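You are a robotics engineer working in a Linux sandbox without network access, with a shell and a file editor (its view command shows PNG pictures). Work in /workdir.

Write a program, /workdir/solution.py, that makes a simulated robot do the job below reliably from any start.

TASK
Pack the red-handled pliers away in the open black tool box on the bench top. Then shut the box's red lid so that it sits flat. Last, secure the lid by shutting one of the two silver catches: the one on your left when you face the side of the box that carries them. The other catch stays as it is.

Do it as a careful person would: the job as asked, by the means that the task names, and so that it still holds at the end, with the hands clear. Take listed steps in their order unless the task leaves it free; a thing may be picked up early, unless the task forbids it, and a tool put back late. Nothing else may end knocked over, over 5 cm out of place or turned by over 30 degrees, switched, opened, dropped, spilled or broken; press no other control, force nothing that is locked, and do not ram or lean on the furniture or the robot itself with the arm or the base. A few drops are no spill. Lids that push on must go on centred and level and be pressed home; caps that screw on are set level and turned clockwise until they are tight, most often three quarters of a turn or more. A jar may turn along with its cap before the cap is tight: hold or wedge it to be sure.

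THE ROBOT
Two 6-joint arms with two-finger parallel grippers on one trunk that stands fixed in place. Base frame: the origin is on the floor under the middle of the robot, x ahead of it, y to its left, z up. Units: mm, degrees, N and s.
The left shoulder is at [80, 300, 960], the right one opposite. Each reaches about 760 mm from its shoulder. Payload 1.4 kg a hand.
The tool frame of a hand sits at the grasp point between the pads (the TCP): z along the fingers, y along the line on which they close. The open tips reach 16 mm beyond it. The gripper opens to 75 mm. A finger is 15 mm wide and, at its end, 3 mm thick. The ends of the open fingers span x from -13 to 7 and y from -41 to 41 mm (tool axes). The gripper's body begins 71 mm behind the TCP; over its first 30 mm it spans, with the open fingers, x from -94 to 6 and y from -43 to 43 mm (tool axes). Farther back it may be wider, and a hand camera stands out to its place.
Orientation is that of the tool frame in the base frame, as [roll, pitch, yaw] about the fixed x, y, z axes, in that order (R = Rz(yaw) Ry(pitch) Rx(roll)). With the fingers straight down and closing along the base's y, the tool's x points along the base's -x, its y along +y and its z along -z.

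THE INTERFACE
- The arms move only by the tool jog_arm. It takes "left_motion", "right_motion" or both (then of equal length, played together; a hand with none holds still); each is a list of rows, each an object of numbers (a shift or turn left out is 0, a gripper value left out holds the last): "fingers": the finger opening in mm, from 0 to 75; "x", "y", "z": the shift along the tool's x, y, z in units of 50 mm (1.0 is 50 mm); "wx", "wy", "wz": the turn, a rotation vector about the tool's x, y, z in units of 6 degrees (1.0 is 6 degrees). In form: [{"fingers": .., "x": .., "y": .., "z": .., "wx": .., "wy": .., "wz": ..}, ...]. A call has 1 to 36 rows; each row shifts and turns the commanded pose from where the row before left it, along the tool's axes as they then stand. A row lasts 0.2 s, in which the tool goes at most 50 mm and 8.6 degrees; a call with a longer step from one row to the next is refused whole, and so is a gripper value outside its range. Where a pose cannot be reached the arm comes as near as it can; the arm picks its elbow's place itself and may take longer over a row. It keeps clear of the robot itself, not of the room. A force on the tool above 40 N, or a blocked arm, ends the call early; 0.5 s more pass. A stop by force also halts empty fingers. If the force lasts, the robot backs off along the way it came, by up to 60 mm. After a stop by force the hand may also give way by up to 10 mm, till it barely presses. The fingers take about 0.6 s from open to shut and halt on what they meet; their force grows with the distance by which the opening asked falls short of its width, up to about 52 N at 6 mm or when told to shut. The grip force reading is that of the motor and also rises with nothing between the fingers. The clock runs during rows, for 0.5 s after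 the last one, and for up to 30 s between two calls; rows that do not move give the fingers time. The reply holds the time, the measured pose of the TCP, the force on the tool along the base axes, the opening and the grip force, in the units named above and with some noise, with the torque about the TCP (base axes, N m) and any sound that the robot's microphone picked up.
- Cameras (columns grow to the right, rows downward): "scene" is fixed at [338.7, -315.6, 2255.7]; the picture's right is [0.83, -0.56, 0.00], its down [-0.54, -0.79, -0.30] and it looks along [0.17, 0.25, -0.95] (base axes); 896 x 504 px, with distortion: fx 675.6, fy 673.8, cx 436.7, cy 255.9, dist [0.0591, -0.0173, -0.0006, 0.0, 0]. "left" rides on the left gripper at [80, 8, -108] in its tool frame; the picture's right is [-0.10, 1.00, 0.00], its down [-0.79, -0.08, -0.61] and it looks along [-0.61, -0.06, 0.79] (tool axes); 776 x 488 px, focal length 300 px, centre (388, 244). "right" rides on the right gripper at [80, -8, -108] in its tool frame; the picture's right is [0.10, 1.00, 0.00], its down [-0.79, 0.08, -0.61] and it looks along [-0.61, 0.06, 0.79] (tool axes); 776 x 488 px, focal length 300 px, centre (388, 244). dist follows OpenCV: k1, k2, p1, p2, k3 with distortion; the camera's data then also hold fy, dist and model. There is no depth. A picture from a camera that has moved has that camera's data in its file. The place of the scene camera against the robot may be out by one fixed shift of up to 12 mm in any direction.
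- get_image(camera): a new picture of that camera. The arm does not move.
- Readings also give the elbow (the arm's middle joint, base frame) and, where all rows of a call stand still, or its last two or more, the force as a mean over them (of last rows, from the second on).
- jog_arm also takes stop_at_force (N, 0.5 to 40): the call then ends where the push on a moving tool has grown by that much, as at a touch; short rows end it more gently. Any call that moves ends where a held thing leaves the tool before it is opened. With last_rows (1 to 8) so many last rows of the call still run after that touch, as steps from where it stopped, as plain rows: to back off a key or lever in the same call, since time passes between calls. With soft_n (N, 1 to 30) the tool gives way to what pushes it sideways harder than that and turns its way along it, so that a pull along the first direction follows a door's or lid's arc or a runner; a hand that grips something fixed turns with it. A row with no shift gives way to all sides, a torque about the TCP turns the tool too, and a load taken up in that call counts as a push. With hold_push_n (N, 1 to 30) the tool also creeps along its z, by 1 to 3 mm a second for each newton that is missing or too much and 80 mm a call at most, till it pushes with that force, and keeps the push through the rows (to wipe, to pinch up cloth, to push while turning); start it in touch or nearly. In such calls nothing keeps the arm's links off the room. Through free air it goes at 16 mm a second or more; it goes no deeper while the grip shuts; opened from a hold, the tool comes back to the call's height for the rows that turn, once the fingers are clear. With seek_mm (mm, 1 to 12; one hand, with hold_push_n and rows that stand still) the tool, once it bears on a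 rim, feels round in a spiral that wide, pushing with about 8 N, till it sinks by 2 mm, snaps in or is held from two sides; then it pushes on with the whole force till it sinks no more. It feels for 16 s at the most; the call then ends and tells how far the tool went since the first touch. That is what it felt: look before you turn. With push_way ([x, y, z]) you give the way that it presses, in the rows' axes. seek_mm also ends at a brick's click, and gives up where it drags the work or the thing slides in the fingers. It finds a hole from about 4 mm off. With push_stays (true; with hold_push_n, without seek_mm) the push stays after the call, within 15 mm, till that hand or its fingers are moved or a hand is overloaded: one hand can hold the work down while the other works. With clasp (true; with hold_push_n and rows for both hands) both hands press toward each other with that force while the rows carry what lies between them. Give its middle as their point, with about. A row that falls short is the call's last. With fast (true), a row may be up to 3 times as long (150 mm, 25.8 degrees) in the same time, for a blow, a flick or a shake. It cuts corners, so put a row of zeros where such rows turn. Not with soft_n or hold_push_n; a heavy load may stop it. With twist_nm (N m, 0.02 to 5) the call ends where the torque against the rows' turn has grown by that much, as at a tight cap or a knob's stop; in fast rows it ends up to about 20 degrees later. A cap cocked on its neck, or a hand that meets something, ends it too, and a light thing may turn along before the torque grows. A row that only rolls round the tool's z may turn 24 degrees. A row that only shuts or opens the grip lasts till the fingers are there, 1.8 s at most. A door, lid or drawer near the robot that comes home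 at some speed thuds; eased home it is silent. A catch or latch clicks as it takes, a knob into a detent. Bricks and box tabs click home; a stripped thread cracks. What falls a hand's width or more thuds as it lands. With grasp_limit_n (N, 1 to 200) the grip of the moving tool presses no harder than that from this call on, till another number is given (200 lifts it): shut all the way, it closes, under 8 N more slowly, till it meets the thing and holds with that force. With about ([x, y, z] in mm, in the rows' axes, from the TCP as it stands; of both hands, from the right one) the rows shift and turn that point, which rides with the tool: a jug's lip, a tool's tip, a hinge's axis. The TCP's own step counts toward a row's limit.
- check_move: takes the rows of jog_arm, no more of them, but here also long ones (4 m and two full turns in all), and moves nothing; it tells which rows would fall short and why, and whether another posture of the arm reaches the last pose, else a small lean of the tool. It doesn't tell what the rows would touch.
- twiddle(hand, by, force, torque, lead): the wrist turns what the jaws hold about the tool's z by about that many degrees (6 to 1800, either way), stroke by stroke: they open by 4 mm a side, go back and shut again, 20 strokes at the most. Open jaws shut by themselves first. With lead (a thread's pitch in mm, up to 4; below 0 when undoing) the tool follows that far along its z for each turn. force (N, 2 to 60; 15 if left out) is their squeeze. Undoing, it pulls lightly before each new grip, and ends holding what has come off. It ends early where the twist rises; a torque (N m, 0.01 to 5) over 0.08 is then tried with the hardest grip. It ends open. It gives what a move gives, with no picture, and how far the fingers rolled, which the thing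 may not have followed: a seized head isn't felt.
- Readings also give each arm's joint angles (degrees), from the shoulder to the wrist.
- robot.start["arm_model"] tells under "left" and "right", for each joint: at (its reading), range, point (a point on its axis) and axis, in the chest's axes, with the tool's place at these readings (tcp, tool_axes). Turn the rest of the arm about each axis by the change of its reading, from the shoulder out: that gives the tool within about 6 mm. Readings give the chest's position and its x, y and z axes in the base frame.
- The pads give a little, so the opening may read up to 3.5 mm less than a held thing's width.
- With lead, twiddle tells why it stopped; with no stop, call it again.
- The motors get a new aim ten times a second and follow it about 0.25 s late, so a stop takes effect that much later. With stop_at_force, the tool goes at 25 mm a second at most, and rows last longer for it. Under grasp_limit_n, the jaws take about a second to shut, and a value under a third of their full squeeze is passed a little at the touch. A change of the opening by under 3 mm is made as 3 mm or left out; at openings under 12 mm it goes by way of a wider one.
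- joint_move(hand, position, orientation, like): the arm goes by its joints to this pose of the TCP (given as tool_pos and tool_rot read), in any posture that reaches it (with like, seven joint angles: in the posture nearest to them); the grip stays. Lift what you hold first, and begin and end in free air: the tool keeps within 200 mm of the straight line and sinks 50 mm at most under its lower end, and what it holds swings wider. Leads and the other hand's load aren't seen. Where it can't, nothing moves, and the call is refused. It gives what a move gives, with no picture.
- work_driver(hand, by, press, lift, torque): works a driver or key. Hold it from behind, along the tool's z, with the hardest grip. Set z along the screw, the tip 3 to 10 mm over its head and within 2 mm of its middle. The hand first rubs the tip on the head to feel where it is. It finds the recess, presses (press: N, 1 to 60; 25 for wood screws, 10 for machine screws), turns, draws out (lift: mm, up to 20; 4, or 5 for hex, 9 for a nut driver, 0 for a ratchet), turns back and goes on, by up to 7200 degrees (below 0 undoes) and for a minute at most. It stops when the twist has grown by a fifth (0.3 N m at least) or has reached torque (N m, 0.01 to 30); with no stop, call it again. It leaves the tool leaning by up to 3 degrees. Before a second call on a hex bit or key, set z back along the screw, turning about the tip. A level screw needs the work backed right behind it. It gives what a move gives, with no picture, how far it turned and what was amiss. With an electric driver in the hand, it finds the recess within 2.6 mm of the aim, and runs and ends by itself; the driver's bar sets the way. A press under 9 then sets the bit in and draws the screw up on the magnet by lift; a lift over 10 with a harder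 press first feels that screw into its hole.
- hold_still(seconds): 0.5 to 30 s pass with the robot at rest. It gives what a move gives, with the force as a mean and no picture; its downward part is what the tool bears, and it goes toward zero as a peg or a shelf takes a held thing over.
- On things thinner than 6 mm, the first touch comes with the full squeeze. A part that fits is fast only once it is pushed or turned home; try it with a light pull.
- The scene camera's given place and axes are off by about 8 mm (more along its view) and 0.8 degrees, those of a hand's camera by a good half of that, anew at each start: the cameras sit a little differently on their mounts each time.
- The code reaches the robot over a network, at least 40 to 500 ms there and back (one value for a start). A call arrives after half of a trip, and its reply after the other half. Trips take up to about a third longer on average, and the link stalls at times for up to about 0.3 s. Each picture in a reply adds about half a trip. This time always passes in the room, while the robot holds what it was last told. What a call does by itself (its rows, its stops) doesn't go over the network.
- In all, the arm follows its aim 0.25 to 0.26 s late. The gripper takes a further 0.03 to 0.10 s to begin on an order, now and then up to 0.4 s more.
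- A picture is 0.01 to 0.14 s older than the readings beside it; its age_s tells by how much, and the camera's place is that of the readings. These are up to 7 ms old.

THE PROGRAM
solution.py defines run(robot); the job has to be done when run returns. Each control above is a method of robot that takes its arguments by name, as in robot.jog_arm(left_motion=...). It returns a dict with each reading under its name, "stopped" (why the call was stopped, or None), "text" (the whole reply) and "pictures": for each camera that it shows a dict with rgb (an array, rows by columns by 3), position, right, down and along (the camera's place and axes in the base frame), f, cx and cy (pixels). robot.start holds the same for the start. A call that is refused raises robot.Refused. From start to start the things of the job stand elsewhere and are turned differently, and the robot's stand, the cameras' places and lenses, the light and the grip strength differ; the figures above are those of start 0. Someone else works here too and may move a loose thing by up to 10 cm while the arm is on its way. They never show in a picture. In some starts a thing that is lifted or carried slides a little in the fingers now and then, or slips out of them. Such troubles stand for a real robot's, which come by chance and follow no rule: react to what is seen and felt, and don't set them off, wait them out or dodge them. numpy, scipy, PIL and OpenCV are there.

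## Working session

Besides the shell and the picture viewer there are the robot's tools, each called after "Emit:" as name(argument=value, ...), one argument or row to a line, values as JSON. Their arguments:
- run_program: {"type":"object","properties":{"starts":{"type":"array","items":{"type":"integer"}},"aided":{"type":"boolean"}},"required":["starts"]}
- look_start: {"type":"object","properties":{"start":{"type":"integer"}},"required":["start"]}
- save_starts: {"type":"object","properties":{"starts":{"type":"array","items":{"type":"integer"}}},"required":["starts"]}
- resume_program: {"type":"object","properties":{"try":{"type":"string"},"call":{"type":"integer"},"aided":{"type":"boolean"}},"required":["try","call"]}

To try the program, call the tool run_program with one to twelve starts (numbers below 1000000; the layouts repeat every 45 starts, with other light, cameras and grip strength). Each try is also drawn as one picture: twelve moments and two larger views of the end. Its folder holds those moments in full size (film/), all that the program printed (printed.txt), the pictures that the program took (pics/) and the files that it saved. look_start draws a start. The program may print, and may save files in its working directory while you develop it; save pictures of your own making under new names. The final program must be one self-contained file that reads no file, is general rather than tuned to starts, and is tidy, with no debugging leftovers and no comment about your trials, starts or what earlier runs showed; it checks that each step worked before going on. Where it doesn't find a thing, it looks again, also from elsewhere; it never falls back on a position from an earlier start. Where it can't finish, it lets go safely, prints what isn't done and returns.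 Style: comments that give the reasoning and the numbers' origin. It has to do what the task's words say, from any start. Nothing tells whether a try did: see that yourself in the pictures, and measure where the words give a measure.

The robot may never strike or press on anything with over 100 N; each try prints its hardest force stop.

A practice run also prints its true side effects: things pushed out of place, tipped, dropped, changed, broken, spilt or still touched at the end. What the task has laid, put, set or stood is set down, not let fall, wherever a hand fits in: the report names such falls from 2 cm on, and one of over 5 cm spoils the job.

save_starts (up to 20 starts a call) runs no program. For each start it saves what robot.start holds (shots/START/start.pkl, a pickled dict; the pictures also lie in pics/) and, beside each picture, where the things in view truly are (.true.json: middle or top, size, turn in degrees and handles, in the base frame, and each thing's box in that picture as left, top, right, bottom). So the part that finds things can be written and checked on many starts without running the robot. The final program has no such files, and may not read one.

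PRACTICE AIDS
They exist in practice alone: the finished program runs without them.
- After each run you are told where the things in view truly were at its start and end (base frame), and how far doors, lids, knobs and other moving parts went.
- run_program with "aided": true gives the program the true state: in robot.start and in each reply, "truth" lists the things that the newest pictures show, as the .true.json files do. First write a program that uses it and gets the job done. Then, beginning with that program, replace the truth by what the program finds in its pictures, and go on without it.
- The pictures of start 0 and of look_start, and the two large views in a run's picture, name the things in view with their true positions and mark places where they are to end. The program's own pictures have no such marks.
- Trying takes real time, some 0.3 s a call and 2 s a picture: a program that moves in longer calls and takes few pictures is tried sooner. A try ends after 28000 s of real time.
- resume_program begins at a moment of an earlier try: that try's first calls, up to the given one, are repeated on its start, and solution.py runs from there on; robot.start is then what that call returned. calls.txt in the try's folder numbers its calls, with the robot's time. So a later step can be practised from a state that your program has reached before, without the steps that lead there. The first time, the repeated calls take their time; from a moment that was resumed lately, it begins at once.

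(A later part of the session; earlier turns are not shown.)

```bash
cd /workdir && cat src/1_geom.py
```

```text
import cv2
import numpy as np
from scipy import ndimage
from scipy.spatial.transform import Rotation


class Trouble(Exception):
    """A step cannot be finished; the text says what is wrong."""


# ---------------------------------------------------------------- geometry
# Poses are 4 x 4 matrices in mm, angles are degrees. All of these helpers take
# stacks of values, so that a planner can judge thousands of poses at once.

def shift(x=0.0, y=0.0, z=0.0):
    xyz = np.stack(np.broadcast_arrays(x, y, z), -1)
    pose = np.tile(np.eye(4), xyz.shape[:-1] + (1, 1))
    pose[..., :3, 3] = xyz
    return pose


def turn(axis, degrees):
    angle = np.radians(degrees)
    j, k = {'x': (1, 2), 'y': (2, 0), 'z': (0, 1)}[axis]
    pose = np.tile(np.eye(4), np.shape(angle) + (1, 1))
    pose[..., j, j] = pose[..., k, k] = np.cos(angle)
    pose[..., k, j], pose[..., j, k] = np.sin(angle), -np.sin(angle)
    return pose


def displacement(d):
    """The pose for six numbers: a shift and a rotation vector."""
    d = np.asarray(d, float)
    pose = shift(d[..., 0], d[..., 1], d[..., 2])
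    rotation = Rotation.from_rotvec(d[..., 3:].reshape(-1, 3), degrees=True)
    pose[..., :3, :3] = rotation.as_matrix().reshape(d.shape[:-1] + (3, 3))
    return pose


def difference(a, b):
    """The displacement that leads from pose a to pose b, in a's axes."""
    step = inverse(a) @ b
    return np.concatenate([step[..., :3, 3], Rotation.from_matrix(step[..., :3, :3]).as_rotvec(degrees=True)], -1)


def inverse(pose):
    return np.linalg.inv(pose)


def carry(pose, points):
    """Points (n x 3) of a frame, as seen from outside that frame."""
    return np.asarray(points) @ np.swapaxes(pose[..., :3, :3], -1, -2) + pose[..., None, :3, 3]


def length(v):
    return np.linalg.norm(v, axis=-1)


def unit(v):
    return v / (length(v)[..., None] + 1e-9)


def least(*values):
    return np.min(np.broadcast_arrays(*values), axis=0)


def slopes(function, x, step=0.05):
    """Numerical derivatives of a function, one for each entry of x, in the last axis."""
    base = function(x)
    return np.stack([(function(x + e) - base) / step for e in np.eye(len(x)) * step], -1)


def maximise(score, low, high, count=250, rounds=10):
    """Search a box of parameters: sample it, then resample ever closer round the best."""
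    rng = np.random.default_rng(0)
    low, high = np.array(low, float), np.array(high, float)
    x = np.vstack([(low + high) / 2, rng.uniform(low, high, (count * 5, len(low)))])
    value = np.concatenate([score(part) for part in np.array_split(x, 5)])
    for i in range(rounds):
        best = np.argsort(-value)[:16]
        spread = 0.12 * 0.7 ** i * (high - low) * rng.normal(size=(count, len(low)))
        new = np.clip(x[rng.choice(best, count)] + spread, low, high)
        x, value = np.vstack([x[best], new]), np.concatenate([value[best], score(new)])
    return x[value.argmax()], value.max()


# ---------------------------------------------------------------- the arms
# Link lengths and joint ranges are those of robot.start["arm_model"], without
# its idle third entry. The left arm is the mirror image of the right one.

SIDE = {'left': 1, 'right': -1}
OTHER = {'left': 'right', 'right': 'left'}
JOINT_LOW = np.array([-148, -88, 2, -88, 2, -118.0])
JOINT_HIGH = np.array([173, 118, 175, 88, 178, 118.0])
UPPER_ARM, FOREARM, FOREARM_ANGLE = 264.0, np.hypot(245, 60), np.degrees(np.arctan2(60, 245))
WRIST_TO_TCP = shift(44, 0, 166.3)
STIFFNESS = np.array([80, 80, 80, 10, 10, 10.0])    # N m/rad, from the joints' give under a known push
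OPEN = 75.0
DOWN = turn('y', 180)                               # fingers down, camera toward the robot


def links(hand, q):
    """The frames of the forearm's end, the wrist and the tool for joint angles q."""
    q, s = np.moveaxis(np.asarray(q, float), -1, 0), -SIDE[hand]
    forearm = (shift(60, 300 * SIDE[hand], 960) @ turn('z', s * q[0]) @ shift(x=20) @ turn('y', q[1])
               @ shift(z=UPPER_ARM) @ turn('y', q[2] - 90) @ shift(245, 0, 60))
    wrist = forearm @ turn('y', q[3] + 90) @ shift(z=74)
    return forearm, wrist, wrist @ turn('x', s * (q[4] - 90)) @ turn('z', s * q[5]) @ WRIST_TO_TCP


def tool_pose(hand, q):
    return links(hand, q)[2]


def joints(hand, tool):
    """Joint angles for a tool pose, and the room left to the arm's limits (about mm; below 0: none)."""
    s = -SIDE[hand]
    wrist = shift(-60, -300 * SIDE[hand], -960) @ tool @ inverse(WRIST_TO_TCP)
    heading = np.degrees(np.arctan2(wrist[..., 1, 3], wrist[..., 0, 3]))
    wrist = turn('z', -heading) @ wrist
    pitch = np.arctan2(wrist[..., 0, 2], wrist[..., 2, 2])
    rest = turn('y', -np.degrees(pitch)) @ wrist
    ahead, up = wrist[..., 0, 3] - 20 - 74 * np.sin(pitch), wrist[..., 2, 3] - 74 * np.cos(pitch)
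    span = np.hypot(ahead, up)
    bend = np.arccos(np.clip((span ** 2 - UPPER_ARM ** 2 - FOREARM ** 2) / (2 * UPPER_ARM * FOREARM), -1, 1))
    q2 = np.degrees(np.arctan2(ahead, up) - np.arctan2(FOREARM * np.sin(bend), UPPER_ARM + FOREARM * np.cos(bend)))
    q3 = np.degrees(bend) + FOREARM_ANGLE
    q4 = (np.degrees(pitch) - q2 - q3 + 180) % 360 - 180
    q5 = 90 + s * np.degrees(np.arctan2(-rest[..., 1, 2], rest[..., 2, 2]))
    q6 = s * np.degrees(np.arctan2(-rest[..., 0, 1], rest[..., 0, 0]))
    q = np.stack([s * heading, q2, q3, q4, q5, q6], -1)
    # The last 5 mm of stretch already leave the elbow 16 degrees of bend.
    return q, least(4 * (UPPER_ARM + FOREARM - span), joint_room(q))


def joint_room(q):
    """A degree counts as 3 mm; 3 degrees are kept for the joints' unknown offsets."""
    return 3 * (np.minimum(q - JOINT_LOW, JOINT_HIGH - q).min(-1) - 3)


def give(hand, q, force):
    """How far beyond q the soft joints must be aimed for the TCP to push with this force."""
    lever = slopes(lambda angles: tool_pose(hand, angles)[:3, 3], q) * np.degrees(1) / 1000
    return np.degrees(np.asarray(force) @ lever / STIFFNESS)


def hand_parts(hand, opening):
    """The hand as convex groups of balls (x, y, z, radius), from its data sheet and its side views."""
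    sections = [(13, -6, 4, 4), (0, -10, 4, 6), (-15, -22, 3, 9), (-30, -40, 1, 13), (-45, -60, -2, 18), (-60, -76, -6, 24)]
    fingers = [[(x, side * (opening + thick) / 2, z, thick / 2)
                for z, back, front, thick in sections for x in np.linspace(back, front, 2 if z > -20 else 3)]
               for side in (-1, 1)]
    rail = [(x, y, -80, 14) for x in (-80, -44, -8) for y in (-36, 0, 36)]
    motors = [(-44, 0, z, 32) for z in (-112, -145, -178)] + [(-82, 0, -100, 16)]
    camera = [(86, 8 * SIDE[hand], -116, 18)] + [(x, 6 * SIDE[hand], -115, 7) for x in (10, 35, 58)]
    return [np.array(part, float) for part in fingers + [rail, motors, camera]]


WRIST_BALLS = np.array([(-58, 0, 0, 34), (-80, 0, 0, 34), (0, 0, -74, 42), (-40, 0, -45, 28)], float)
FOREARM_BALLS = np.array([(-x, 0, 0, 36) for x in (50, 100, 150, 200, 250)], float)
# Which of an arm's balls count, where part of the hand is meant to touch something.
ALL, BEYOND_FINGERS = np.arange(56), np.arange(30, 56)
BEYOND_TIPS = np.setdiff1d(ALL, np.r_[0:6, 15:21])


def arm_parts(hand, q, opening):
    """The arm as convex groups of balls in the base frame: (centres, radii) for each group."""
    forearm, wrist, tool = links(hand, q)
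    groups = [(tool, part) for part in hand_parts(hand, opening)] + [(wrist, WRIST_BALLS), (forearm, FOREARM_BALLS)]
    return [(carry(frame, part[:, :3]), part[:, 3]) for frame, part in groups]


def arm_balls(hand, q, opening):
    centres, radii = zip(*arm_parts(hand, q, opening))
    return np.concatenate(centres, -2), np.concatenate(radii)


# ---------------------------------------------------------------- the things
# Sizes were measured in calibrated pictures. The box's frame has its origin on the
# bench under its middle, x along the box away from the robot and y toward the hinge.

BENCH = 856.0
BOX_FLOOR, RIM, LID_TOP = 3.0, 123.0, 178.0
HINGE, LID_OPEN = (106.0, RIM), 105.0
BAR_HEIGHT, BAR_WIDTH = 212.0, 15.0                 # the carry bar on the shut lid, from x = -76 to 76
# The catches are on the -y side. Facing that side one looks along +y, with -x on one's left.
LEFT_CATCH, RIGHT_CATCH, CATCH_OPEN = -112.0, 112.0, 90.0


def lid_frame(angle):
    """Carries points of the shut lid to where they are at this opening angle."""
    return shift(0, *HINGE) @ turn('x', -angle) @ inverse(shift(0, *HINGE))


def catch_frame(x, angle):
    """Origin on the pivot; the plate runs 70 mm along z, with its outer face at y = -15."""
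    return shift(x, -108, 91) @ turn('x', angle)


# The pliers' frame has x toward the head, y across the handles, and its origin at their middle.
PLIERS_HEIGHT = 8.0                                 # of that origin, when they lie flat
PLIERS_BALLS = np.array([(x, side * y, 0, 7) for x, y in ((-80, 20), (-50, 21), (-20, 19), (8, 15)) for side in (-1, 1)]
                        + [(30, 0, 0, 14), (55, 0, 0, 12), (78, 0, 0, 9)], float)


def pliers_width(x):
    return np.interp(x, [-86, -40, -10, 12, 32, 70, 86], [53, 54, 50, 44, 24, 24, 13])


# ---------------------------------------------------------------- clearance
# An obstacle is a block: (frame, low corner, high corner).

def block_distance(points, frame, low, high):
    low, high = np.array(low, np.float32), np.array(high, np.float32)
    local = carry(inverse(frame).astype(np.float32), points)
    x, y, z = (np.abs(local[..., i] - (low[i] + high[i]) / 2) - (high[i] - low[i]) / 2 for i in range(3))
    outside = np.sqrt(np.maximum(x, 0) ** 2 + np.maximum(y, 0) ** 2 + np.maximum(z, 0) ** 2)
    return outside + np.minimum(np.maximum(np.maximum(x, y), z), 0)


def clearance(balls, blocks, which=slice(None)):
    centres, radii = balls[0][..., which, :].astype(np.float32), balls[1][which]
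    return least(*[(block_distance(centres, *block) - radii).min(-1) for block in blocks])


def bench_block(layer=0):
    return [(np.eye(4), (470, -1200, 700), (1300, 1200, BENCH + layer))]


def room_blocks(box):
    """The robot's trunk and mast, and room kept free for what else stands on the bench."""
    base = np.eye(4)
    return [(base, (-150, -450, 0), (150, 450, 890)), (base, (-150, -60, 0), (40, 60, 2000)),
            (base, (870, -1200, BENCH), (1300, 1200, 1120)), (base, (380, 590, BENCH), (900, 1200, 1010)),
            (base, (470, -1200, BENCH), (900, -680, 1120)), (box, (-260, 104, 0), (400, 600, 62))]


def body_blocks(box):
    return [(box, (-200, -104, 0), (-196, 104, RIM)), (box, (196, -104, 0), (200, 104, RIM)),
            (box, (-200, -104, 0), (200, -100, RIM)), (box, (-200, 100, 0), (200, 104, RIM))]


def lid_block(box, angle):
    return [(box @ lid_frame(angle), (-200, -104, RIM), (200, 104, LID_TOP))]


def lid_fittings(box, angle):
    """The carry bar, and the keepers and lip on the lid's free edge."""
    frame = box @ lid_frame(angle)
    return [(frame, (-76, -8, LID_TOP), (76, 8, BAR_HEIGHT + 8)), (frame, (-132, -120, RIM), (132, -104, RIM + 16))]


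def catch_block(box, x, angle=CATCH_OPEN):
    return [(box @ catch_frame(x, angle), (-18, -15, 0), (18, 1, 70))]


def arm_blocks(hand, q):
    forearm, wrist, tool = links(hand, q)
    return [(tool, (-30, -45, -30), (8, 45, 16)), (tool, (-94, -62, -100), (8, 62, -30)),
            (tool, (-76, -32, -210), (-12, 32, -100)), (tool, (0, -26, -134), (104, 26, -98)),
            (wrist, (-114, -40, -116), (42, 40, 34)), (forearm, (-290, -40, -60), (40, 40, 40))]
```

```bash
cd /workdir && cat src/2_vision.py src/3_rig.py
```

```text
# ---------------------------------------------------------------- pictures

DARK, RED, GREY = 0, 1, 2


def given_pose(picture):
    pose = shift(*picture['position'])
    axes = np.column_stack([picture['right'], picture['down'], picture['along']])
    pose[:3, :3] = Rotation.from_matrix(axes).as_matrix()
    return pose


class View:
    """A picture, with maps of its darkness, redness and greyness and of where the robot hides things."""

    def __init__(self, picture):
        self.given = given_pose(picture)
        self.pose = self.given
        self.focal = np.array([picture['f'], picture.get('fy', picture['f'])], float)
        self.centre = np.array([picture['cx'], picture['cy']], float)
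        self.distortion = np.array(picture.get('dist', np.zeros(5)), float)
        self.rgb = cv2.GaussianBlur(np.asarray(picture['rgb'], np.float32), (0, 0), 0.7)
        red, green, blue = np.moveaxis(self.rgb, -1, 0)
        # The maps are ratios, so the exposure drops out. The wooden bench stays under
        # a redness of about 0.12; the lid and the handles lie near 0.4.
        redness = np.clip(((red - green) / (red + green + 15) - 0.12) / 0.3, 0, 1)
        self.maps = np.stack([-np.log(red + 15), redness, 2 * (blue - red) / (blue + red + 15)])
        self.hidden = np.zeros(red.shape, np.uint8)

    def pixels(self, points):
        """Pixels of points that are given in the camera's frame."""
        k1, k2, p1, p2, k3 = self.distortion
        x, y = np.moveaxis(np.clip(points[..., :2] / np.maximum(points[..., 2:], 5), -3, 3), -1, 0)
        r2 = np.minimum(x * x + y * y, 2)
        gain = 1 + k1 * r2 + k2 * r2 ** 2 + k3 * r2 ** 3
        bent = [x * gain + 2 * p1 * x * y + p2 * (r2 + 2 * x * x), y * gain + 2 * p2 * x * y + p1 * (r2 + 2 * y * y)]
        return np.stack(bent, -1) * self.focal + self.centre

    def project(self, points):
        return self.pixels(carry(inverse(self.pose), points))

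    def on_level(self, pixels, height):
        """Where the rays of these pixels meet a level plane."""
        matrix = np.array([[self.focal[0], 0, self.centre[0]], [0, self.focal[1], self.centre[1]], [0, 0, 1]])
        flat = cv2.undistortPoints(np.asarray(pixels, float).reshape(-1, 1, 2), matrix, self.distortion)[:, 0]
        rays = np.c_[flat, np.ones(len(flat))] @ self.pose[:3, :3].T
        return self.pose[:3, 3] + rays * (height - self.pose[2, 3]) / np.minimum(rays[:, 2:], -1e-3)

    def hide(self, points, margin):
        """Mark the convex hull of these points, and so many pixels round it, as hidden."""
        local = carry(inverse(self.pose), points)
        local = local[local[:, 2] > 15]
        if len(local) > 2:
            hull = cv2.convexHull(self.pixels(local).astype(np.int32))
            cv2.fillConvexPoly(self.hidden, hull, 1)
            cv2.polylines(self.hidden, [hull], True, 1, 2 * margin)

    def hide_balls(self, centres, radii, margin):
        spokes = np.vstack([np.eye(3), -np.eye(3), 0.58 * corners((-1, -1, -1), (1, 1, 1))])
        self.hide((centres[:, None] + radii[:, None, None] * spokes).reshape(-1, 3), margin)

    def shows(self, pixels):
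        rows, columns = self.hidden.shape
        inside = ((pixels > 3) & (pixels < (columns - 4, rows - 4))).all(-1)
        column, row = np.moveaxis(np.where(inside[..., None], pixels, 0).astype(int), -1, 0)
        return inside & (self.hidden[row, column] == 0)


def corners(low, high):
    return np.array([(x, y, z) for x in (low[0], high[0]) for y in (low[1], high[1]) for z in (low[2], high[2])], float)


def sample(maps, kind, pixels):
    where = [np.broadcast_to(kind, pixels.shape[:-1]), pixels[..., 1], pixels[..., 0]]
    return ndimage.map_coordinates(maps, where, order=1, mode='nearest')


def behind(eye, points, frame, low, high):
    """Which points a block hides from the eye."""
    eye, points = carry(inverse(frame), eye[None]), carry(inverse(frame), points)
    ray = points - eye + 1e-9
    a, b = (np.array(low) - eye) / ray, (np.array(high) - eye) / ray
    return np.maximum(np.minimum(a, b).max(-1), 0) < np.minimum(np.maximum(a, b).min(-1), 1)


def shell_edges(bottom, top, wider=0.0):
    """Points on the edges of the box's rounded 400 x 208 shell: (place, direction, two face normals)."""
    radius, up = 14, np.array([0, 0, 1.0])
    angles = np.radians(np.concatenate([90 * k + np.linspace(0, 90, 5) for k in range(4)]))
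    ring = np.repeat([(1, 1, 0), (-1, 1, 0), (-1, -1, 0), (1, -1, 0)], 5, 0) * (199 - radius, 103.5 + wider - radius, 0)
    ring = ring + radius * np.c_[np.cos(angles), np.sin(angles), 0 * angles] + (0, wider, 0)
    sides = unit(np.cross(np.roll(ring, -1, 0) - ring, up))
    edges = []
    for i, (a, b) in enumerate(zip(ring, np.roll(ring, -1, 0))):
        for start, end, face in ((a + bottom * up, b + bottom * up, -up), (a + top * up, b + top * up, up),
                                 (a + bottom * up, a + top * up, sides[i - 1])):
            count = int(round(length(end - start) / 10))
            edges += [(start + (end - start) * (k + 0.5) / count, unit(end - start), sides[i], face) for k in range(count)]
    return np.array(edges)


BODY_EDGES, LID_EDGES = shell_edges(1.3, RIM - 0.8), shell_edges(RIM, LID_TOP - 0.3, 1.2)
LID_EDGES = LID_EDGES[(np.abs(LID_EDGES[:, 0] - (0, -104, RIM)) > (140, 2, 2)).any(1)]     # keepers and a lip break that edge


def box_outline(eye, lid_angle):
    """The outlines of the dark body and the red lid, as seen from a point of the box's frame.

    An outline is (points, unit vectors that lead out of it, the map in which it shows)."""
    body = (np.eye(4), (-198, -102, 2), (198, 102, RIM - 2))
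    lid = (lid_frame(lid_angle), (-198, -102, RIM + 2), (198, 102, LID_TOP - 2))
    parts = []
    for edges, frame, screen, kind in ((BODY_EDGES, body[0], lid, DARK), (LID_EDGES, lid[0], body, RED)):
        points = carry(frame, edges[:, 0])
        along, face_a, face_b = np.moveaxis(edges[:, 1:] @ frame[:3, :3].T, 1, 0)
        sight = eye - points
        keep = ((face_a * sight).sum(1) * (face_b * sight).sum(1) < 0) & ~behind(eye, points, *screen)
        keep &= length(points[:, 1:] - HINGE) > 14      # there the two parts run into each other
        if kind == DARK:        # against the lid the body is no darker in every light
            keep &= ~behind(eye, eye + 3 * (points - eye), *screen)
        out = unit(np.cross(along, sight))
        out *= np.sign((out * (face_a + face_b)).sum(1))[:, None]
        parts.append((points[keep], out[keep], np.full(keep.sum(), kind)))
    return [np.concatenate(column) for column in zip(*parts)]


def pliers_outline(eye):
    """The outline of the pliers' two red handles and grey head, as seen from a point of their frame."""
    x = np.linspace(-80, 10, 16)
    y, radius = np.interp(x, [-80, -45, -10, 10], [20.3, 20.7, 18.3, 14.7]), np.interp(x, [-80, 0, 10], [6.3, 7, 7.7])
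    points, outs = [], []
    for side in (-1, 1):
        axis = np.c_[x, side * y, 0 * x]
        sight = unit(eye - axis)
        across = unit(np.cross(np.gradient(axis, axis=0), sight))
        lengthwise = np.cross(sight, across)
        for k, out in [(slice(None), across), (slice(None), -across),
                       ([0] * 3, unit(-lengthwise[0] + np.outer([-0.5, 0, 0.5], across[0]))),
                       ([-1] * 3, 0.7 * unit(lengthwise[-1] + np.outer([-0.5, 0, 0.5], across[-1])))]:
            points.append(axis[k] + out * radius[k, None])
            outs.append(unit(out))
    kinds = np.r_[np.full(sum(map(len, points)), RED), np.full(16, GREY)]
    x = np.linspace(42, 80, 8)
    for side in (-1, 1):
        near = side * eye[1] > 0        # the outline is the head's lower edge on the near side, its upper edge beyond
        points.append(np.c_[x, side * np.interp(x, [42, 65, 80], [12.5, 12, 8.5]), np.full(8, -3 if near else 3)])
        outs.append(np.tile((0, side, 0), (8, 1)))
    return np.vstack(points), np.vstack(outs), kinds


def fingers_outline(opening):
    """The outline of the fingers as their own camera sees it, in the tool's frame."""
    profile = np.array([(-46.2, 0, -45), (-15.6, 0, 3.7), (-3.9, 0, 16), (6, 0, 16), (6, 3, 16), (6, 7.2, -9.9), (6.3, 21.6, -45)])
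    pieces = [(a + (b - a) * (k + 0.5) / count, b - a)
              for a, b, count in zip(profile, profile[1:], (10, 4, 3, 3, 8, 8)) for k in range(count)]

    def outline(eye):
        points, outs = [], []
        for side in (-1, 1):
            place, along = np.moveaxis((np.array(pieces) + [(0, opening / 2, 0), (0, 0, 0)]) * (1, side, 1), 1, 0)
            points.append(place)
            outs.append(side * unit(np.cross(eye - place, along)))
        return np.vstack(points), np.vstack(outs), np.full(2 * len(pieces), DARK)

    return outline


class Match:
    """An outline fitted to a picture.

    place(d) gives the thing's pose in the camera's frame for so many parameters d, each
    expected to be 0 give or take 1. The result is d, what the edges alone tell about it
    (information), and how many of the outline's visible points found an edge."""

    def __init__(self, view, outline, place, count, width, screens=()):
        self.view, self.outline, self.place, self.screens = view, outline, place, screens
        self.d = np.zeros(count)
        self.information, self.found, self.share, self.seen = np.zeros((count, count)), 0, 0.0, 0
        if self.search(width):
            self.refine()

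    def visible(self):
        pose = self.place(self.d)
        points, out, kind = self.outline(inverse(pose)[:3, 3])
        local = carry(pose, points)
        keep = (local[:, 2] > 30) & self.view.shows(self.view.pixels(local))
        for block in self.screens:
            keep &= ~behind(self.view.pose[:3, 3], carry(self.view.pose, local), *block)
        return points[keep], out[keep], kind[keep]

    def search(self, width):
        """Coarse: the most contrast between so many mm inside the outline and as far outside."""
        points, out, kind = self.visible()
        if len(points) < 12:
            return False
        scale = self.view.focal[0] / np.median(carry(self.place(self.d), points)[:, 2])

        def best(width, centre, extent):
            maps = np.stack([cv2.GaussianBlur(m, (0, 0), np.clip(0.6 * width * scale, 1, 9)) for m in self.view.maps])

            def contrast(d):
                poses = self.place(d)
                inner, outer = (self.view.pixels(carry(poses, points + s * width * out)) for s in (-1, 1))
                step = np.clip(sample(maps, kind, inner) - sample(maps, kind, outer), -0.3, 0.6)
                return (step * np.where(kind == RED, 1.5, 1)).sum(-1) - 0.3 * (d * d).sum(-1)

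            return maximise(contrast, centre - extent, centre + extent, 200, 8)

        # A wide band finds the outline from farther off, but other things can mislead it.
        tries = best(width, self.d, 2.5), best(width, best(2.5 * width, self.d, 3)[0], 0.8)
        self.d = max(tries, key=lambda found: found[1])[0]
        return True

    def refine(self):
        """Fine: robust least squares on the strongest edge across each point of the outline."""
        for span in (9, 6, 4, 3, 3, 2):
            points, out, kind = self.visible()
            if len(points) < 12:
                return

            def at(d, where=points):
                return self.view.pixels(carry(self.place(d), where))

            pixels = at(self.d)
            normal = unit(at(self.d, points + out) - pixels)
            offset, strength = self.edges(pixels, normal, kind, span)
            slope = slopes(lambda d: (at(d) * normal).sum(-1), self.d, 0.01)
            step = 0 * self.d
            for _ in range(6):      # neighbouring points err alike, so each counts as 2 pixels uncertain
                weight = (strength > 0.15) / (1 + ((offset - slope @ step) * 3 / span) ** 2) ** 2 / 4
                self.information = slope.T @ (slope * weight[:, None])
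                step = np.linalg.solve(self.information + np.eye(len(step)), slope.T @ (weight * offset) - self.d)
            self.d = self.d + step
        hits = (strength > 0.15) & (np.abs(offset) < 1.6)
        self.found, self.seen, self.share = hits.sum(), len(hits), hits.mean()

    def edges(self, pixels, normal, kind, span):
        offsets = np.arange(-span - 1, span + 1.1, 0.5)
        values = sample(self.view.maps, kind[:, None], pixels[:, None] + offsets[:, None] * normal[:, None])
        drop, offsets = values[:, :-4] - values[:, 4:], offsets[2:-2]
        i = np.clip((drop * (1 - 0.4 * (offsets / span) ** 2)).argmax(1), 1, len(offsets) - 2)
        a, b, c = (drop[np.arange(len(i)), i + k] for k in (-1, 0, 1))
        return offsets[i] + 0.5 * np.clip((c - a) / (2 * np.maximum(2 * b - a - c, 1e-6)), -1, 1), b


def red_patches(view):
    """The pixels of each visible red patch, the largest first."""
    count, labels, stats, _ = cv2.connectedComponentsWithStats(((view.maps[RED] > 0.5) & (view.hidden == 0)).astype(np.uint8))
    order = 1 + np.argsort(-stats[1:, cv2.CC_STAT_AREA])
    return [np.argwhere(labels == k)[:, ::-1] for k in order[:12] if stats[k, cv2.CC_STAT_AREA] >= 25]


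# ---------------------------------------------------------------- what the robot knows
# The fingertips lie up to 20 mm from where the motors read them, and the cameras are not
# quite where they are said to be. One Kalman filter therefore estimates, from every picture,
# the places of the things together with the joints' offsets and the cameras' errors.

BOX, PLIERS, SCENE = slice(0, 3), slice(3, 6), slice(6, 12)
OFFSETS = {'left': slice(12, 18), 'right': slice(24, 30)}
MOUNT = {'left': slice(18, 24), 'right': slice(30, 36)}
OFFSET_SPREAD = np.array([0.7, 0.8, 1.0, 2.2, 2.2, 2.2])    # adds up to the stated 2 to 6 degrees at the hand
MOUNT_SPREAD = np.array([4.5, 4.5, 7, 0.45, 0.45, 0.45])    # a good half of the scene camera's stated errors
SCENE_SPREAD = np.array([10, 10, 14, 0.7, 0.7, 0.7])
FRICTION = np.array([0.15, 0.42, 0.38, 0.42, 0.3, 0.27])    # a little under the degrees by which each joint trails


def lying(place, height):
    """The pose of a thing that lies at place = (x, y, yaw)."""
    place = np.asarray(place, float)
    return shift(place[..., 0], place[..., 1], height) @ turn('z', place[..., 2])


def box_pose(x):
    return lying(x[BOX], BENCH)


class Belief:
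    def __init__(self, x, covariance):
        self.x, self.covariance = x, covariance

    def reset(self, part, value, spread):
        """A belief in which this part is known only so roughly, as after a thing was moved."""
        x, covariance = self.x.copy(), self.covariance.copy()
        x[part] = value
        covariance[part, :] = covariance[:, part] = 0
        covariance[part, part] = np.diag(np.square(spread))
        return Belief(x, covariance)

    def observe(self, view, outline, relative, slack, width, screens=()):
        """Match an outline whose pose in the camera's frame is relative(x), give or take slack (mm, degrees).

        Returns the match and the belief that follows from it."""
        expected = relative(self.x)
        slope = slopes(lambda x: difference(expected, relative(x)), self.x)
        root = np.linalg.cholesky(slope @ self.covariance @ slope.T + np.diag(np.repeat(slack, 3) ** 2))
        match = Match(view, outline, lambda d: expected @ displacement(d @ root.T), 6, width, screens)
        gain = self.covariance @ slope.T @ np.linalg.inv(root).T
        learnt = np.eye(6) - np.linalg.inv(np.eye(6) + match.information)
        return match, Belief(self.x + gain @ match.d, self.covariance - gain @ learnt @ gain.T)


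class Rig:
    """The robot, moved and read in true coordinates as far as the belief knows them."""

    def __init__(self, robot):
        self.robot, self.reading = robot, robot.start
        arm = np.r_[OFFSET_SPREAD, MOUNT_SPREAD]
        self.belief = Belief(np.zeros(36), np.diag(np.r_[np.ones(6), SCENE_SPREAD, arm, arm] ** 2))
        self.mount = {hand: inverse(self.read_pose(hand)) @ given_pose(robot.start['pictures'][hand]) for hand in SIDE}
        self.command = {hand: self.read_angles(hand) for hand in SIDE}
        self.lag = {hand: np.zeros(6) for hand in SIDE}
        self.bias = {hand: np.zeros(6) for hand in SIDE}

    def read_pose(self, hand):
        pose = shift(*self.reading[hand + '_tool_pos'])
        pose[:3, :3] = Rotation.from_euler('xyz', self.reading[hand + '_tool_rot'], degrees=True).as_matrix()
        return pose

    def read_angles(self, hand):
        """From the tool's pose, which is read more finely than the joints are."""
        return joints(hand, self.read_pose(hand))[0]

    def angles(self, hand):
        return self.read_angles(hand) + self.belief.x[OFFSETS[hand]]

    def tool(self, hand):
        return tool_pose(hand, self.angles(hand))

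    def opening(self, hand):
        return self.reading[hand + '_width']

    def picture(self, camera):
        """A new view, and the camera's pose as a function of the filter's state."""
        view = View(self.robot.get_image(camera=camera)['pictures'][camera])
        if camera == 'scene':
            def pose(x):
                return view.given @ displacement(x[SCENE])
        else:
            q = joints(camera, view.given @ inverse(self.mount[camera]))[0]

            def pose(x):
                return tool_pose(camera, q + x[OFFSETS[camera]]) @ self.mount[camera] @ displacement(x[MOUNT[camera]])
        view.pose, view.pose_for = pose(self.belief.x), pose
        for hand in SIDE:
            for centres, radii in arm_parts(hand, self.angles(hand), self.opening(hand))[:4 if hand == camera else None]:
                view.hide_balls(centres, radii, 6)
        return view

    def learn_mount(self, hand, views):
        """The fingers stand still in their camera's pictures, and stay dark where all else is bright at times."""
        view = View(self.robot.start['pictures'][hand])
        view.maps = np.min([view.maps] + [v.maps for v in views], 0)
        match, belief = self.belief.observe(view, fingers_outline(self.opening(hand)),
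                                            lambda x: inverse(self.mount[hand] @ displacement(x[MOUNT[hand]])), (0.4, 0.1), 2)
        if match.share > 0.8:
            self.belief = belief
        return match.share > 0.8

    def jog(self, hand, rows, **options):
        self.reading = self.robot.jog_arm(**{hand + '_motion': rows}, **options)
        return not self.reading['stopped'] and 'out of reach' not in self.reading['text']

    def grip(self, hand, opening, force=200):
        self.jog(hand, [{'fingers': float(opening)}, {}, {}], grasp_limit_n=force)
        return self.opening(hand)

    def aim(self, hand, commands, pace=30, **options):
        """Lead the motors through these joint angles at so many mm a row; False if the robot stopped short."""
        commands = np.vstack([self.command[hand], np.clip(commands, JOINT_LOW, JOINT_HIGH)])
        fine = resample(commands, np.linspace(0, 1, 20 * len(commands)))
        poses = tool_pose(hand, fine)
        steps = difference(poses[:-1], poses[1:])
        cost = np.r_[0, np.cumsum(np.maximum(length(steps[:, :3]) / pace, length(steps[:, 3:]) / min(7, pace / 3)) + 1e-9)]
        count = int(cost[-1]) + 2
        marks = np.r_[0, np.linspace(0.4 / count, 1 - 0.4 / count, count), 1] * cost[-1]    # short first and last rows
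        fine = resample(fine, np.interp(marks, cost, np.linspace(0, 1, len(fine))))
        poses = tool_pose(hand, fine)
        steps = difference(poses[:-1], poses[1:]) / (50, 50, 50, 6, 6, 6)
        rows = [dict(zip(('x', 'y', 'z', 'wx', 'wy', 'wz'), step.tolist())) for step in steps] + [{}]
        # The offsets change a little with the posture.
        self.belief.covariance[OFFSETS[hand], OFFSETS[hand]] += np.diag(OFFSET_SPREAD ** 2) * cost[-1] * pace / 60000
        for first in range(0, len(rows), 36):
            if not self.jog(hand, rows[first:first + 36], **options):
                self.command[hand] = self.read_angles(hand)     # a stop leaves the aim where the tool has got to
                self.lag[hand], self.bias[hand] = np.zeros(6), np.zeros(6)
                return False
        self.command[hand] = commands[-1]
        return True

    def follow(self, hand, path, pace=30, push=None, **options):
        """Go through these true joint angles, leading each joint by its friction; push is a force (N) at each."""
        commands, last = [], self.angles(hand)
        for q, force in zip(path, np.broadcast_to(np.zeros(3) if push is None else push, (len(path), 3))):
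            self.lag[hand] = np.clip(self.lag[hand] + 3 * (q - last), -FRICTION, FRICTION)
            commands.append(q - self.belief.x[OFFSETS[hand]] + self.bias[hand] + self.lag[hand]
                            + (give(hand, q, force) if force.any() else 0))
            last = q
        return self.aim(hand, commands, pace, **options)

    def settle(self, hand, tool, tolerance=2.0):
        """In free air, work off what the soft joints are short of the place they were last sent to."""
        for _ in range(4):
            miss = tool[:3, 3] - self.tool(hand)[:3, 3]
            if length(miss) < tolerance:
                break
            # The elbow sticks and then jumps by a degree, so the other joints do most of it.
            slope = slopes(lambda q: tool_pose(hand, q)[:3, 3], self.angles(hand))
            shares = slope.T * np.array([1, 1, 0.4, 3, 3, 0])[:, None]
            step = 0.9 * shares @ np.linalg.solve(slope @ shares + np.eye(3), miss)
            lag = np.clip(self.lag[hand] + 3 * step, -FRICTION, FRICTION)
            command = self.command[hand] + step + lag - self.lag[hand]
            self.bias[hand], self.lag[hand] = self.bias[hand] + step, lag
            self.aim(hand, [command], 8)

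    def line(self, hand, tool, pace=10, push=None, **options):
        """Straight to a pose."""
        here = self.tool(hand)
        poses = here @ displacement(np.linspace(0, 1, 9)[1:, None] * difference(here, tool))
        return self.follow(hand, joints(hand, poses)[0], pace, push, **options)


def resample(points, shares):
    return np.stack([np.interp(shares, np.linspace(0, 1, len(points)), column) for column in points.T], -1)
```

```bash
cd /workdir && cat src/4_sight.py src/5_moves.py src/7_lid.py
```

```text
# ---------------------------------------------------------------- finding the things

class Sight(Rig):
    """Keeps track of the box and the pliers."""

    def __init__(self, robot):
        super().__init__(robot)
        self.lid, self.box_known = LID_OPEN, False

    @property
    def box(self):
        return box_pose(self.belief.x)

    @property
    def pliers(self):
        return lying(self.belief.x[PLIERS], BENCH + PLIERS_HEIGHT)

    def look(self, camera):
        """Take a picture, and bring the belief up to date by the box's outline in it."""
        view = self.picture(camera)
        tries = [self.match_box(view, self.belief)] if self.box_known else []
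        if not tries or (tries[0][0].seen > 60 and tries[0][0].share < 0.55):
            # Not where it was, or not seen yet. A place elsewhere has to fit clearly better.
            tries += [self.match_box(view, self.belief.reset(BOX, place, (25, 25, 7))) for place in self.box_guesses(view)]
        scores = [match.found * (1.3 if self.box_known and i == 0 else 1) for i, (match, _) in enumerate(tries)]
        view.has_box = False
        if tries:
            match, belief = tries[int(np.argmax(scores))]
            if match.found >= 25 and match.share >= 0.5:
                self.belief, self.box_known, view.has_box = belief, True, True
                view.pose = view.pose_for(belief.x)
        return view

    def match_box(self, view, belief):
        return belief.observe(view, lambda eye: box_outline(eye, self.lid),
                              lambda x: inverse(view.pose_for(x)) @ box_pose(x), (1.0, 0.2), 5)

    def box_guesses(self, view):
        """Places to try, from the large red patches: one of them is the lid."""
        lid_middle = carry(lid_frame(self.lid), [(0, 0, RIM + 35)])[0]
        for patch in red_patches(view)[:2]:
            x, y, _ = np.median(view.on_level(patch, BENCH + lid_middle[2]), 0)
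            if len(patch) > 1500 and 400 < x < 1000 and abs(y) < 560:
                for yaw in range(-54, 55, 18):
                    yield (*((x, y) - carry(turn('z', yaw), [lid_middle])[0, :2]), yaw)

    def find_pliers(self, view, inside=False):
        """Search a view for the pliers, lying on the bench or else inside the box."""
        height = BENCH + PLIERS_HEIGHT + inside * BOX_FLOOR
        screens = body_blocks(self.box) + catch_block(self.box, LEFT_CATCH) + catch_block(self.box, RIGHT_CATCH)
        lid = (self.box @ lid_frame(self.lid), (-212, -125, RIM - 12), (212, 116, LID_TOP + 12))
        for patch in red_patches(view):
            spots = view.on_level(patch, height)
            spots = spots[~behind(view.pose[:3, 3], spots, *lid)]
            if len(spots) < 0.7 * len(patch):
                continue
            x, y, _ = middle = spots.mean(0)
            in_box = block_distance(middle[None], self.box, (-200, -104, 0), (200, 104, RIM))[0] < 0
            if in_box != inside or not (440 < x < 950 and -750 < y < 450):
                continue
            # The patch is one handle or both; its long axis gives the pliers' direction but for its sign.
            axis = np.linalg.eigh(np.cov(spots[:, :2].T))[1][:, 1]
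            tries = []
            for yaw in np.degrees(np.arctan2(axis[1], axis[0])) + np.array([0, 180]):
                for aside in (-18, 18):
                    place = lying((x, y, yaw), 0) @ (35, aside, 0, 1)
                    tries.append(self.belief.reset(PLIERS, (*place[:2], yaw), (15, 15, 8)).observe(
                        view, pliers_outline, lambda s: inverse(view.pose_for(s)) @ lying(s[PLIERS], height),
                        (1.0, 0.5), 3, screens))
            match, belief = max(tries, key=lambda pair: pair[0].found)
            if match.found >= 35 and match.share > 0.6:
                self.belief = belief
                return True
        return False


# ---------------------------------------------------------------- moving about

def pointing(place, heading, tilt, roll=0.0):
    """A tool pose whose fingers lean from straight down toward a heading."""
    return shift(*np.moveaxis(place, -1, 0)) @ turn('z', heading) @ turn('y', -np.asarray(tilt)) @ DOWN @ turn('z', roll)


def resting(hand):
    """Drawn back from the bench, out of the other arm's way and the scene camera's."""
    return pointing(np.array([270, 340.0 * SIDE[hand], 1010]), 10 * SIDE[hand], 10)


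class Mover(Sight):
    """Plans and drives collision-free moves."""

    def __init__(self, robot):
        super().__init__(robot)
        self.load = {hand: None for hand in SIDE}   # the pliers' pose in the tool's frame, while it holds them
        self.catch = CATCH_OPEN

    def box_blocks(self):
        return (body_blocks(self.box) + lid_block(self.box, self.lid) + lid_fittings(self.box, self.lid)
                + catch_block(self.box, LEFT_CATCH, self.catch) + catch_block(self.box, RIGHT_CATCH))

    def obstacles(self, hand):
        """All that a hand passes at a distance: flat things on the bench count as a 20 mm layer."""
        return (bench_block(20) + room_blocks(self.box) + self.box_blocks()
                + arm_blocks(OTHER[hand], self.angles(OTHER[hand])))

    def balls(self, hand, q):
        centres, radii = arm_balls(hand, q, self.opening(hand))
        if self.load[hand] is None:
            return centres, radii
        held = carry(tool_pose(hand, q) @ self.load[hand], PLIERS_BALLS[:, :3])
        return np.concatenate([centres, held], -2), np.r_[radii, PLIERS_BALLS[:, 3]]

    def route(self, hand, goal, blocks):
        """A path of joint angles: straight, or bent as little as keeps 35 mm clear (less near its ends)."""
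        start, t = self.angles(hand), np.linspace(0, 1, 21)[:, None]

        def path(bends):
            return start + t * (goal - start) + 3 * t * (1 - t) * ((1 - t) * bends[..., None, :6] + t * bends[..., None, 6:])

        def room(bends):
            q = path(bends)
            return least(clearance(self.balls(hand, q), blocks), 35 + joint_room(q))

        bends = np.zeros(12)
        straight = room(bends)
        wanted = least(35, straight[0] - 2 + 120 * t[:, 0], straight[-1] - 2 + 120 * t[::-1, 0])
        if (straight < wanted).any():
            reach = np.tile([50, 70, 70, 70, 50, 50], 2)
            bends, _ = maximise(lambda b: np.minimum((room(b) - wanted).min(-1), 0) - 0.06 * length(b), -reach, reach, 120, 12)
            if (room(bends) < np.minimum(wanted - 2, 15)).any():
                raise Trouble('the %s arm has no clear way' % hand)
        return path(bends)

    def travel(self, hand, tool, pace=35, blocks=None):
        """Through free air to a pose."""
        path = self.route(hand, joints(hand, tool)[0], blocks or self.obstacles(hand))
        self.bias[hand] = np.zeros(6)
        return self.follow(hand, path[1:], pace)

    def park(self, hand):
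        if length(self.tool(hand)[:3, 3] - resting(hand)[:3, 3]) > 40:
            self.travel(hand, resting(hand))

    def view_from(self, hand, target, eye, roll=0.0):
        """Look at a point from as near to eye as is safe, so that it shows above the fingers in the picture."""
        blocks = self.obstacles(hand)

        def score(q):
            camera = tool_pose(hand, q) @ self.mount[hand]
            sight = unit(carry(inverse(camera), [target])[..., 0, :])
            room = clearance(self.balls(hand, q), blocks)
            return (4 * np.minimum(room - 50, 0) - length(camera[..., :3, 3] - eye)
                    - 400 * length(sight - unit(np.array([0, -0.36, 1]))) - 0.5 * np.abs(q[..., 5] - roll))

        q, _ = maximise(score, (-60, -30, 35, -70, 25, -100), (75, 90, 150, 75, 155, 100), 150)
        self.travel(hand, tool_pose(hand, q))
        return self.look(hand)

    def find_box(self):
        self.look('scene')
        for hand in SIDE:       # straight up and back is free, wherever the box is
            self.line(hand, shift(x=-20, z=110) @ self.tool(hand), 25)
        for _ in range(3):
            if self.look('scene').has_box:
                return
            for hand in SIDE:
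                self.line(hand, resting(hand), 25)
                if self.look(hand).has_box:
                    return
        raise Trouble('the tool box was not found')

    def calibrate(self, hand):
        """Views of the box from several sides, with the wrist turned differently, give the joints' offsets."""
        self.grip(hand, OPEN)
        middle, side = carry(self.box, [(-40, 40, 110)])[0], SIDE[hand]
        eyes = [(340, 260 * side, 1200), (400, middle[1] + 80 * side, 1260), (480, middle[1] + 400 * side, 1180)]
        before, views = self.belief, []
        for round_ in range(3):
            views += [self.view_from(hand, middle, np.add(eye, (-40 * round_, 0, 40 * round_)), roll * (-1) ** round_)
                      for eye, roll in zip(eyes, (0, 40, -40))]
            # Go through them again, the clearest first, so that no doubtful one misleads the rest.
            self.belief = before
            mounted, left = self.learn_mount(hand, views), list(views)
            while left:
                tries = [self.match_box(view, self.belief) + (view,) for view in left]
                match, belief, view = max(tries, key=lambda t: t[0].found * t[0].share ** 3)
                if match.found < 40 or match.share < 0.6:
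                    break
                self.belief = belief
                left.remove(view)
            if len(views) - len(left) >= 3 and (mounted or round_ == 2):
                return
        raise Trouble("the %s hand's camera does not find the tool box" % hand)


# ---------------------------------------------------------------- the lid and the catch

BAR_OPENING = 38.0                                  # 11 mm of room on each side of the bar
TIP, TIP_RADIUS = shift(z=11), 5.0                  # the shut fingers' end, taken as a ball


def bar_grip(box, plan, angle):
    """The tool on the carry bar. It leans along the bar, and may swing round it while the lid turns."""
    x, lean, first, last = np.moveaxis(plan, -1, 0)
    swing = last + (first - last) * angle / LID_OPEN
    return (box @ lid_frame(angle) @ shift(x, 0, BAR_HEIGHT) @ turn('x', swing) @ turn('y', -lean) @ DOWN @ shift(3, 0, 1))


def plan_lid(box, hand, start, others):
    def score(plan):
        rooms = []
        for angle, back in [(start, 60)] + [(angle, 0) for angle in np.linspace(start, 0, 6)]:
            q, room = joints(hand, bar_grip(box, plan, angle) @ shift(z=-back))
            balls = arm_balls(hand, q, BAR_OPENING)
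            lid = lid_block(box, angle)
            rooms += [room, clearance(balls, others), 3 * clearance(balls, lid), 1.5 * clearance(balls, lid, BEYOND_FINGERS)]
        return np.minimum(least(*rooms), 35) - 0.04 * np.abs(plan[:, 2] - plan[:, 3]) - 0.05 * plan[:, 1]

    return maximise(score, (-45, 0, -20, -65), (20, 62, 70, 50), 150)


def catch_touch(box, plan, angle, depth=0.0):
    """The tool with its shut fingertips on the catch's outer face, while that stands at this angle."""
    heading, tilt, roll, last_heading, last_tilt = np.moveaxis(plan, -1, 0)
    share = np.clip(angle / CATCH_OPEN, 0, 1)
    place = carry(catch_frame(LEFT_CATCH, angle), [(0, depth - 15 - TIP_RADIUS, 46)])[0]
    return box @ pointing(place, last_heading + share * (heading - last_heading), last_tilt + share * (tilt - last_tilt), roll) @ inverse(TIP)


def plan_catch(box, hand, others):
    def score(plan):
        rooms = []
        for angle, depth, back in [(90, -20, 60), (90, -20, 0), (60, 0, 0), (30, 0, 0), (0, 0, 0), (0, 0, 50)]:
            q, room = joints(hand, catch_touch(box, plan, angle, depth) @ shift(z=-back))
            balls = arm_balls(hand, q, 0)
            rooms += [room, 10 + clearance(balls, others), 10 + 2 * clearance(balls, catch_block(box, LEFT_CATCH, angle), BEYOND_TIPS)]
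        straight = catch_touch(box, plan, 0)[:, :3, 2] @ box[:3, 1]
        return np.minimum(least(*rooms), 30) + 30 * straight

    return maximise(score, (50, 50, -180, 30, 50), (100, 95, 180, 100, 95), 150)
```

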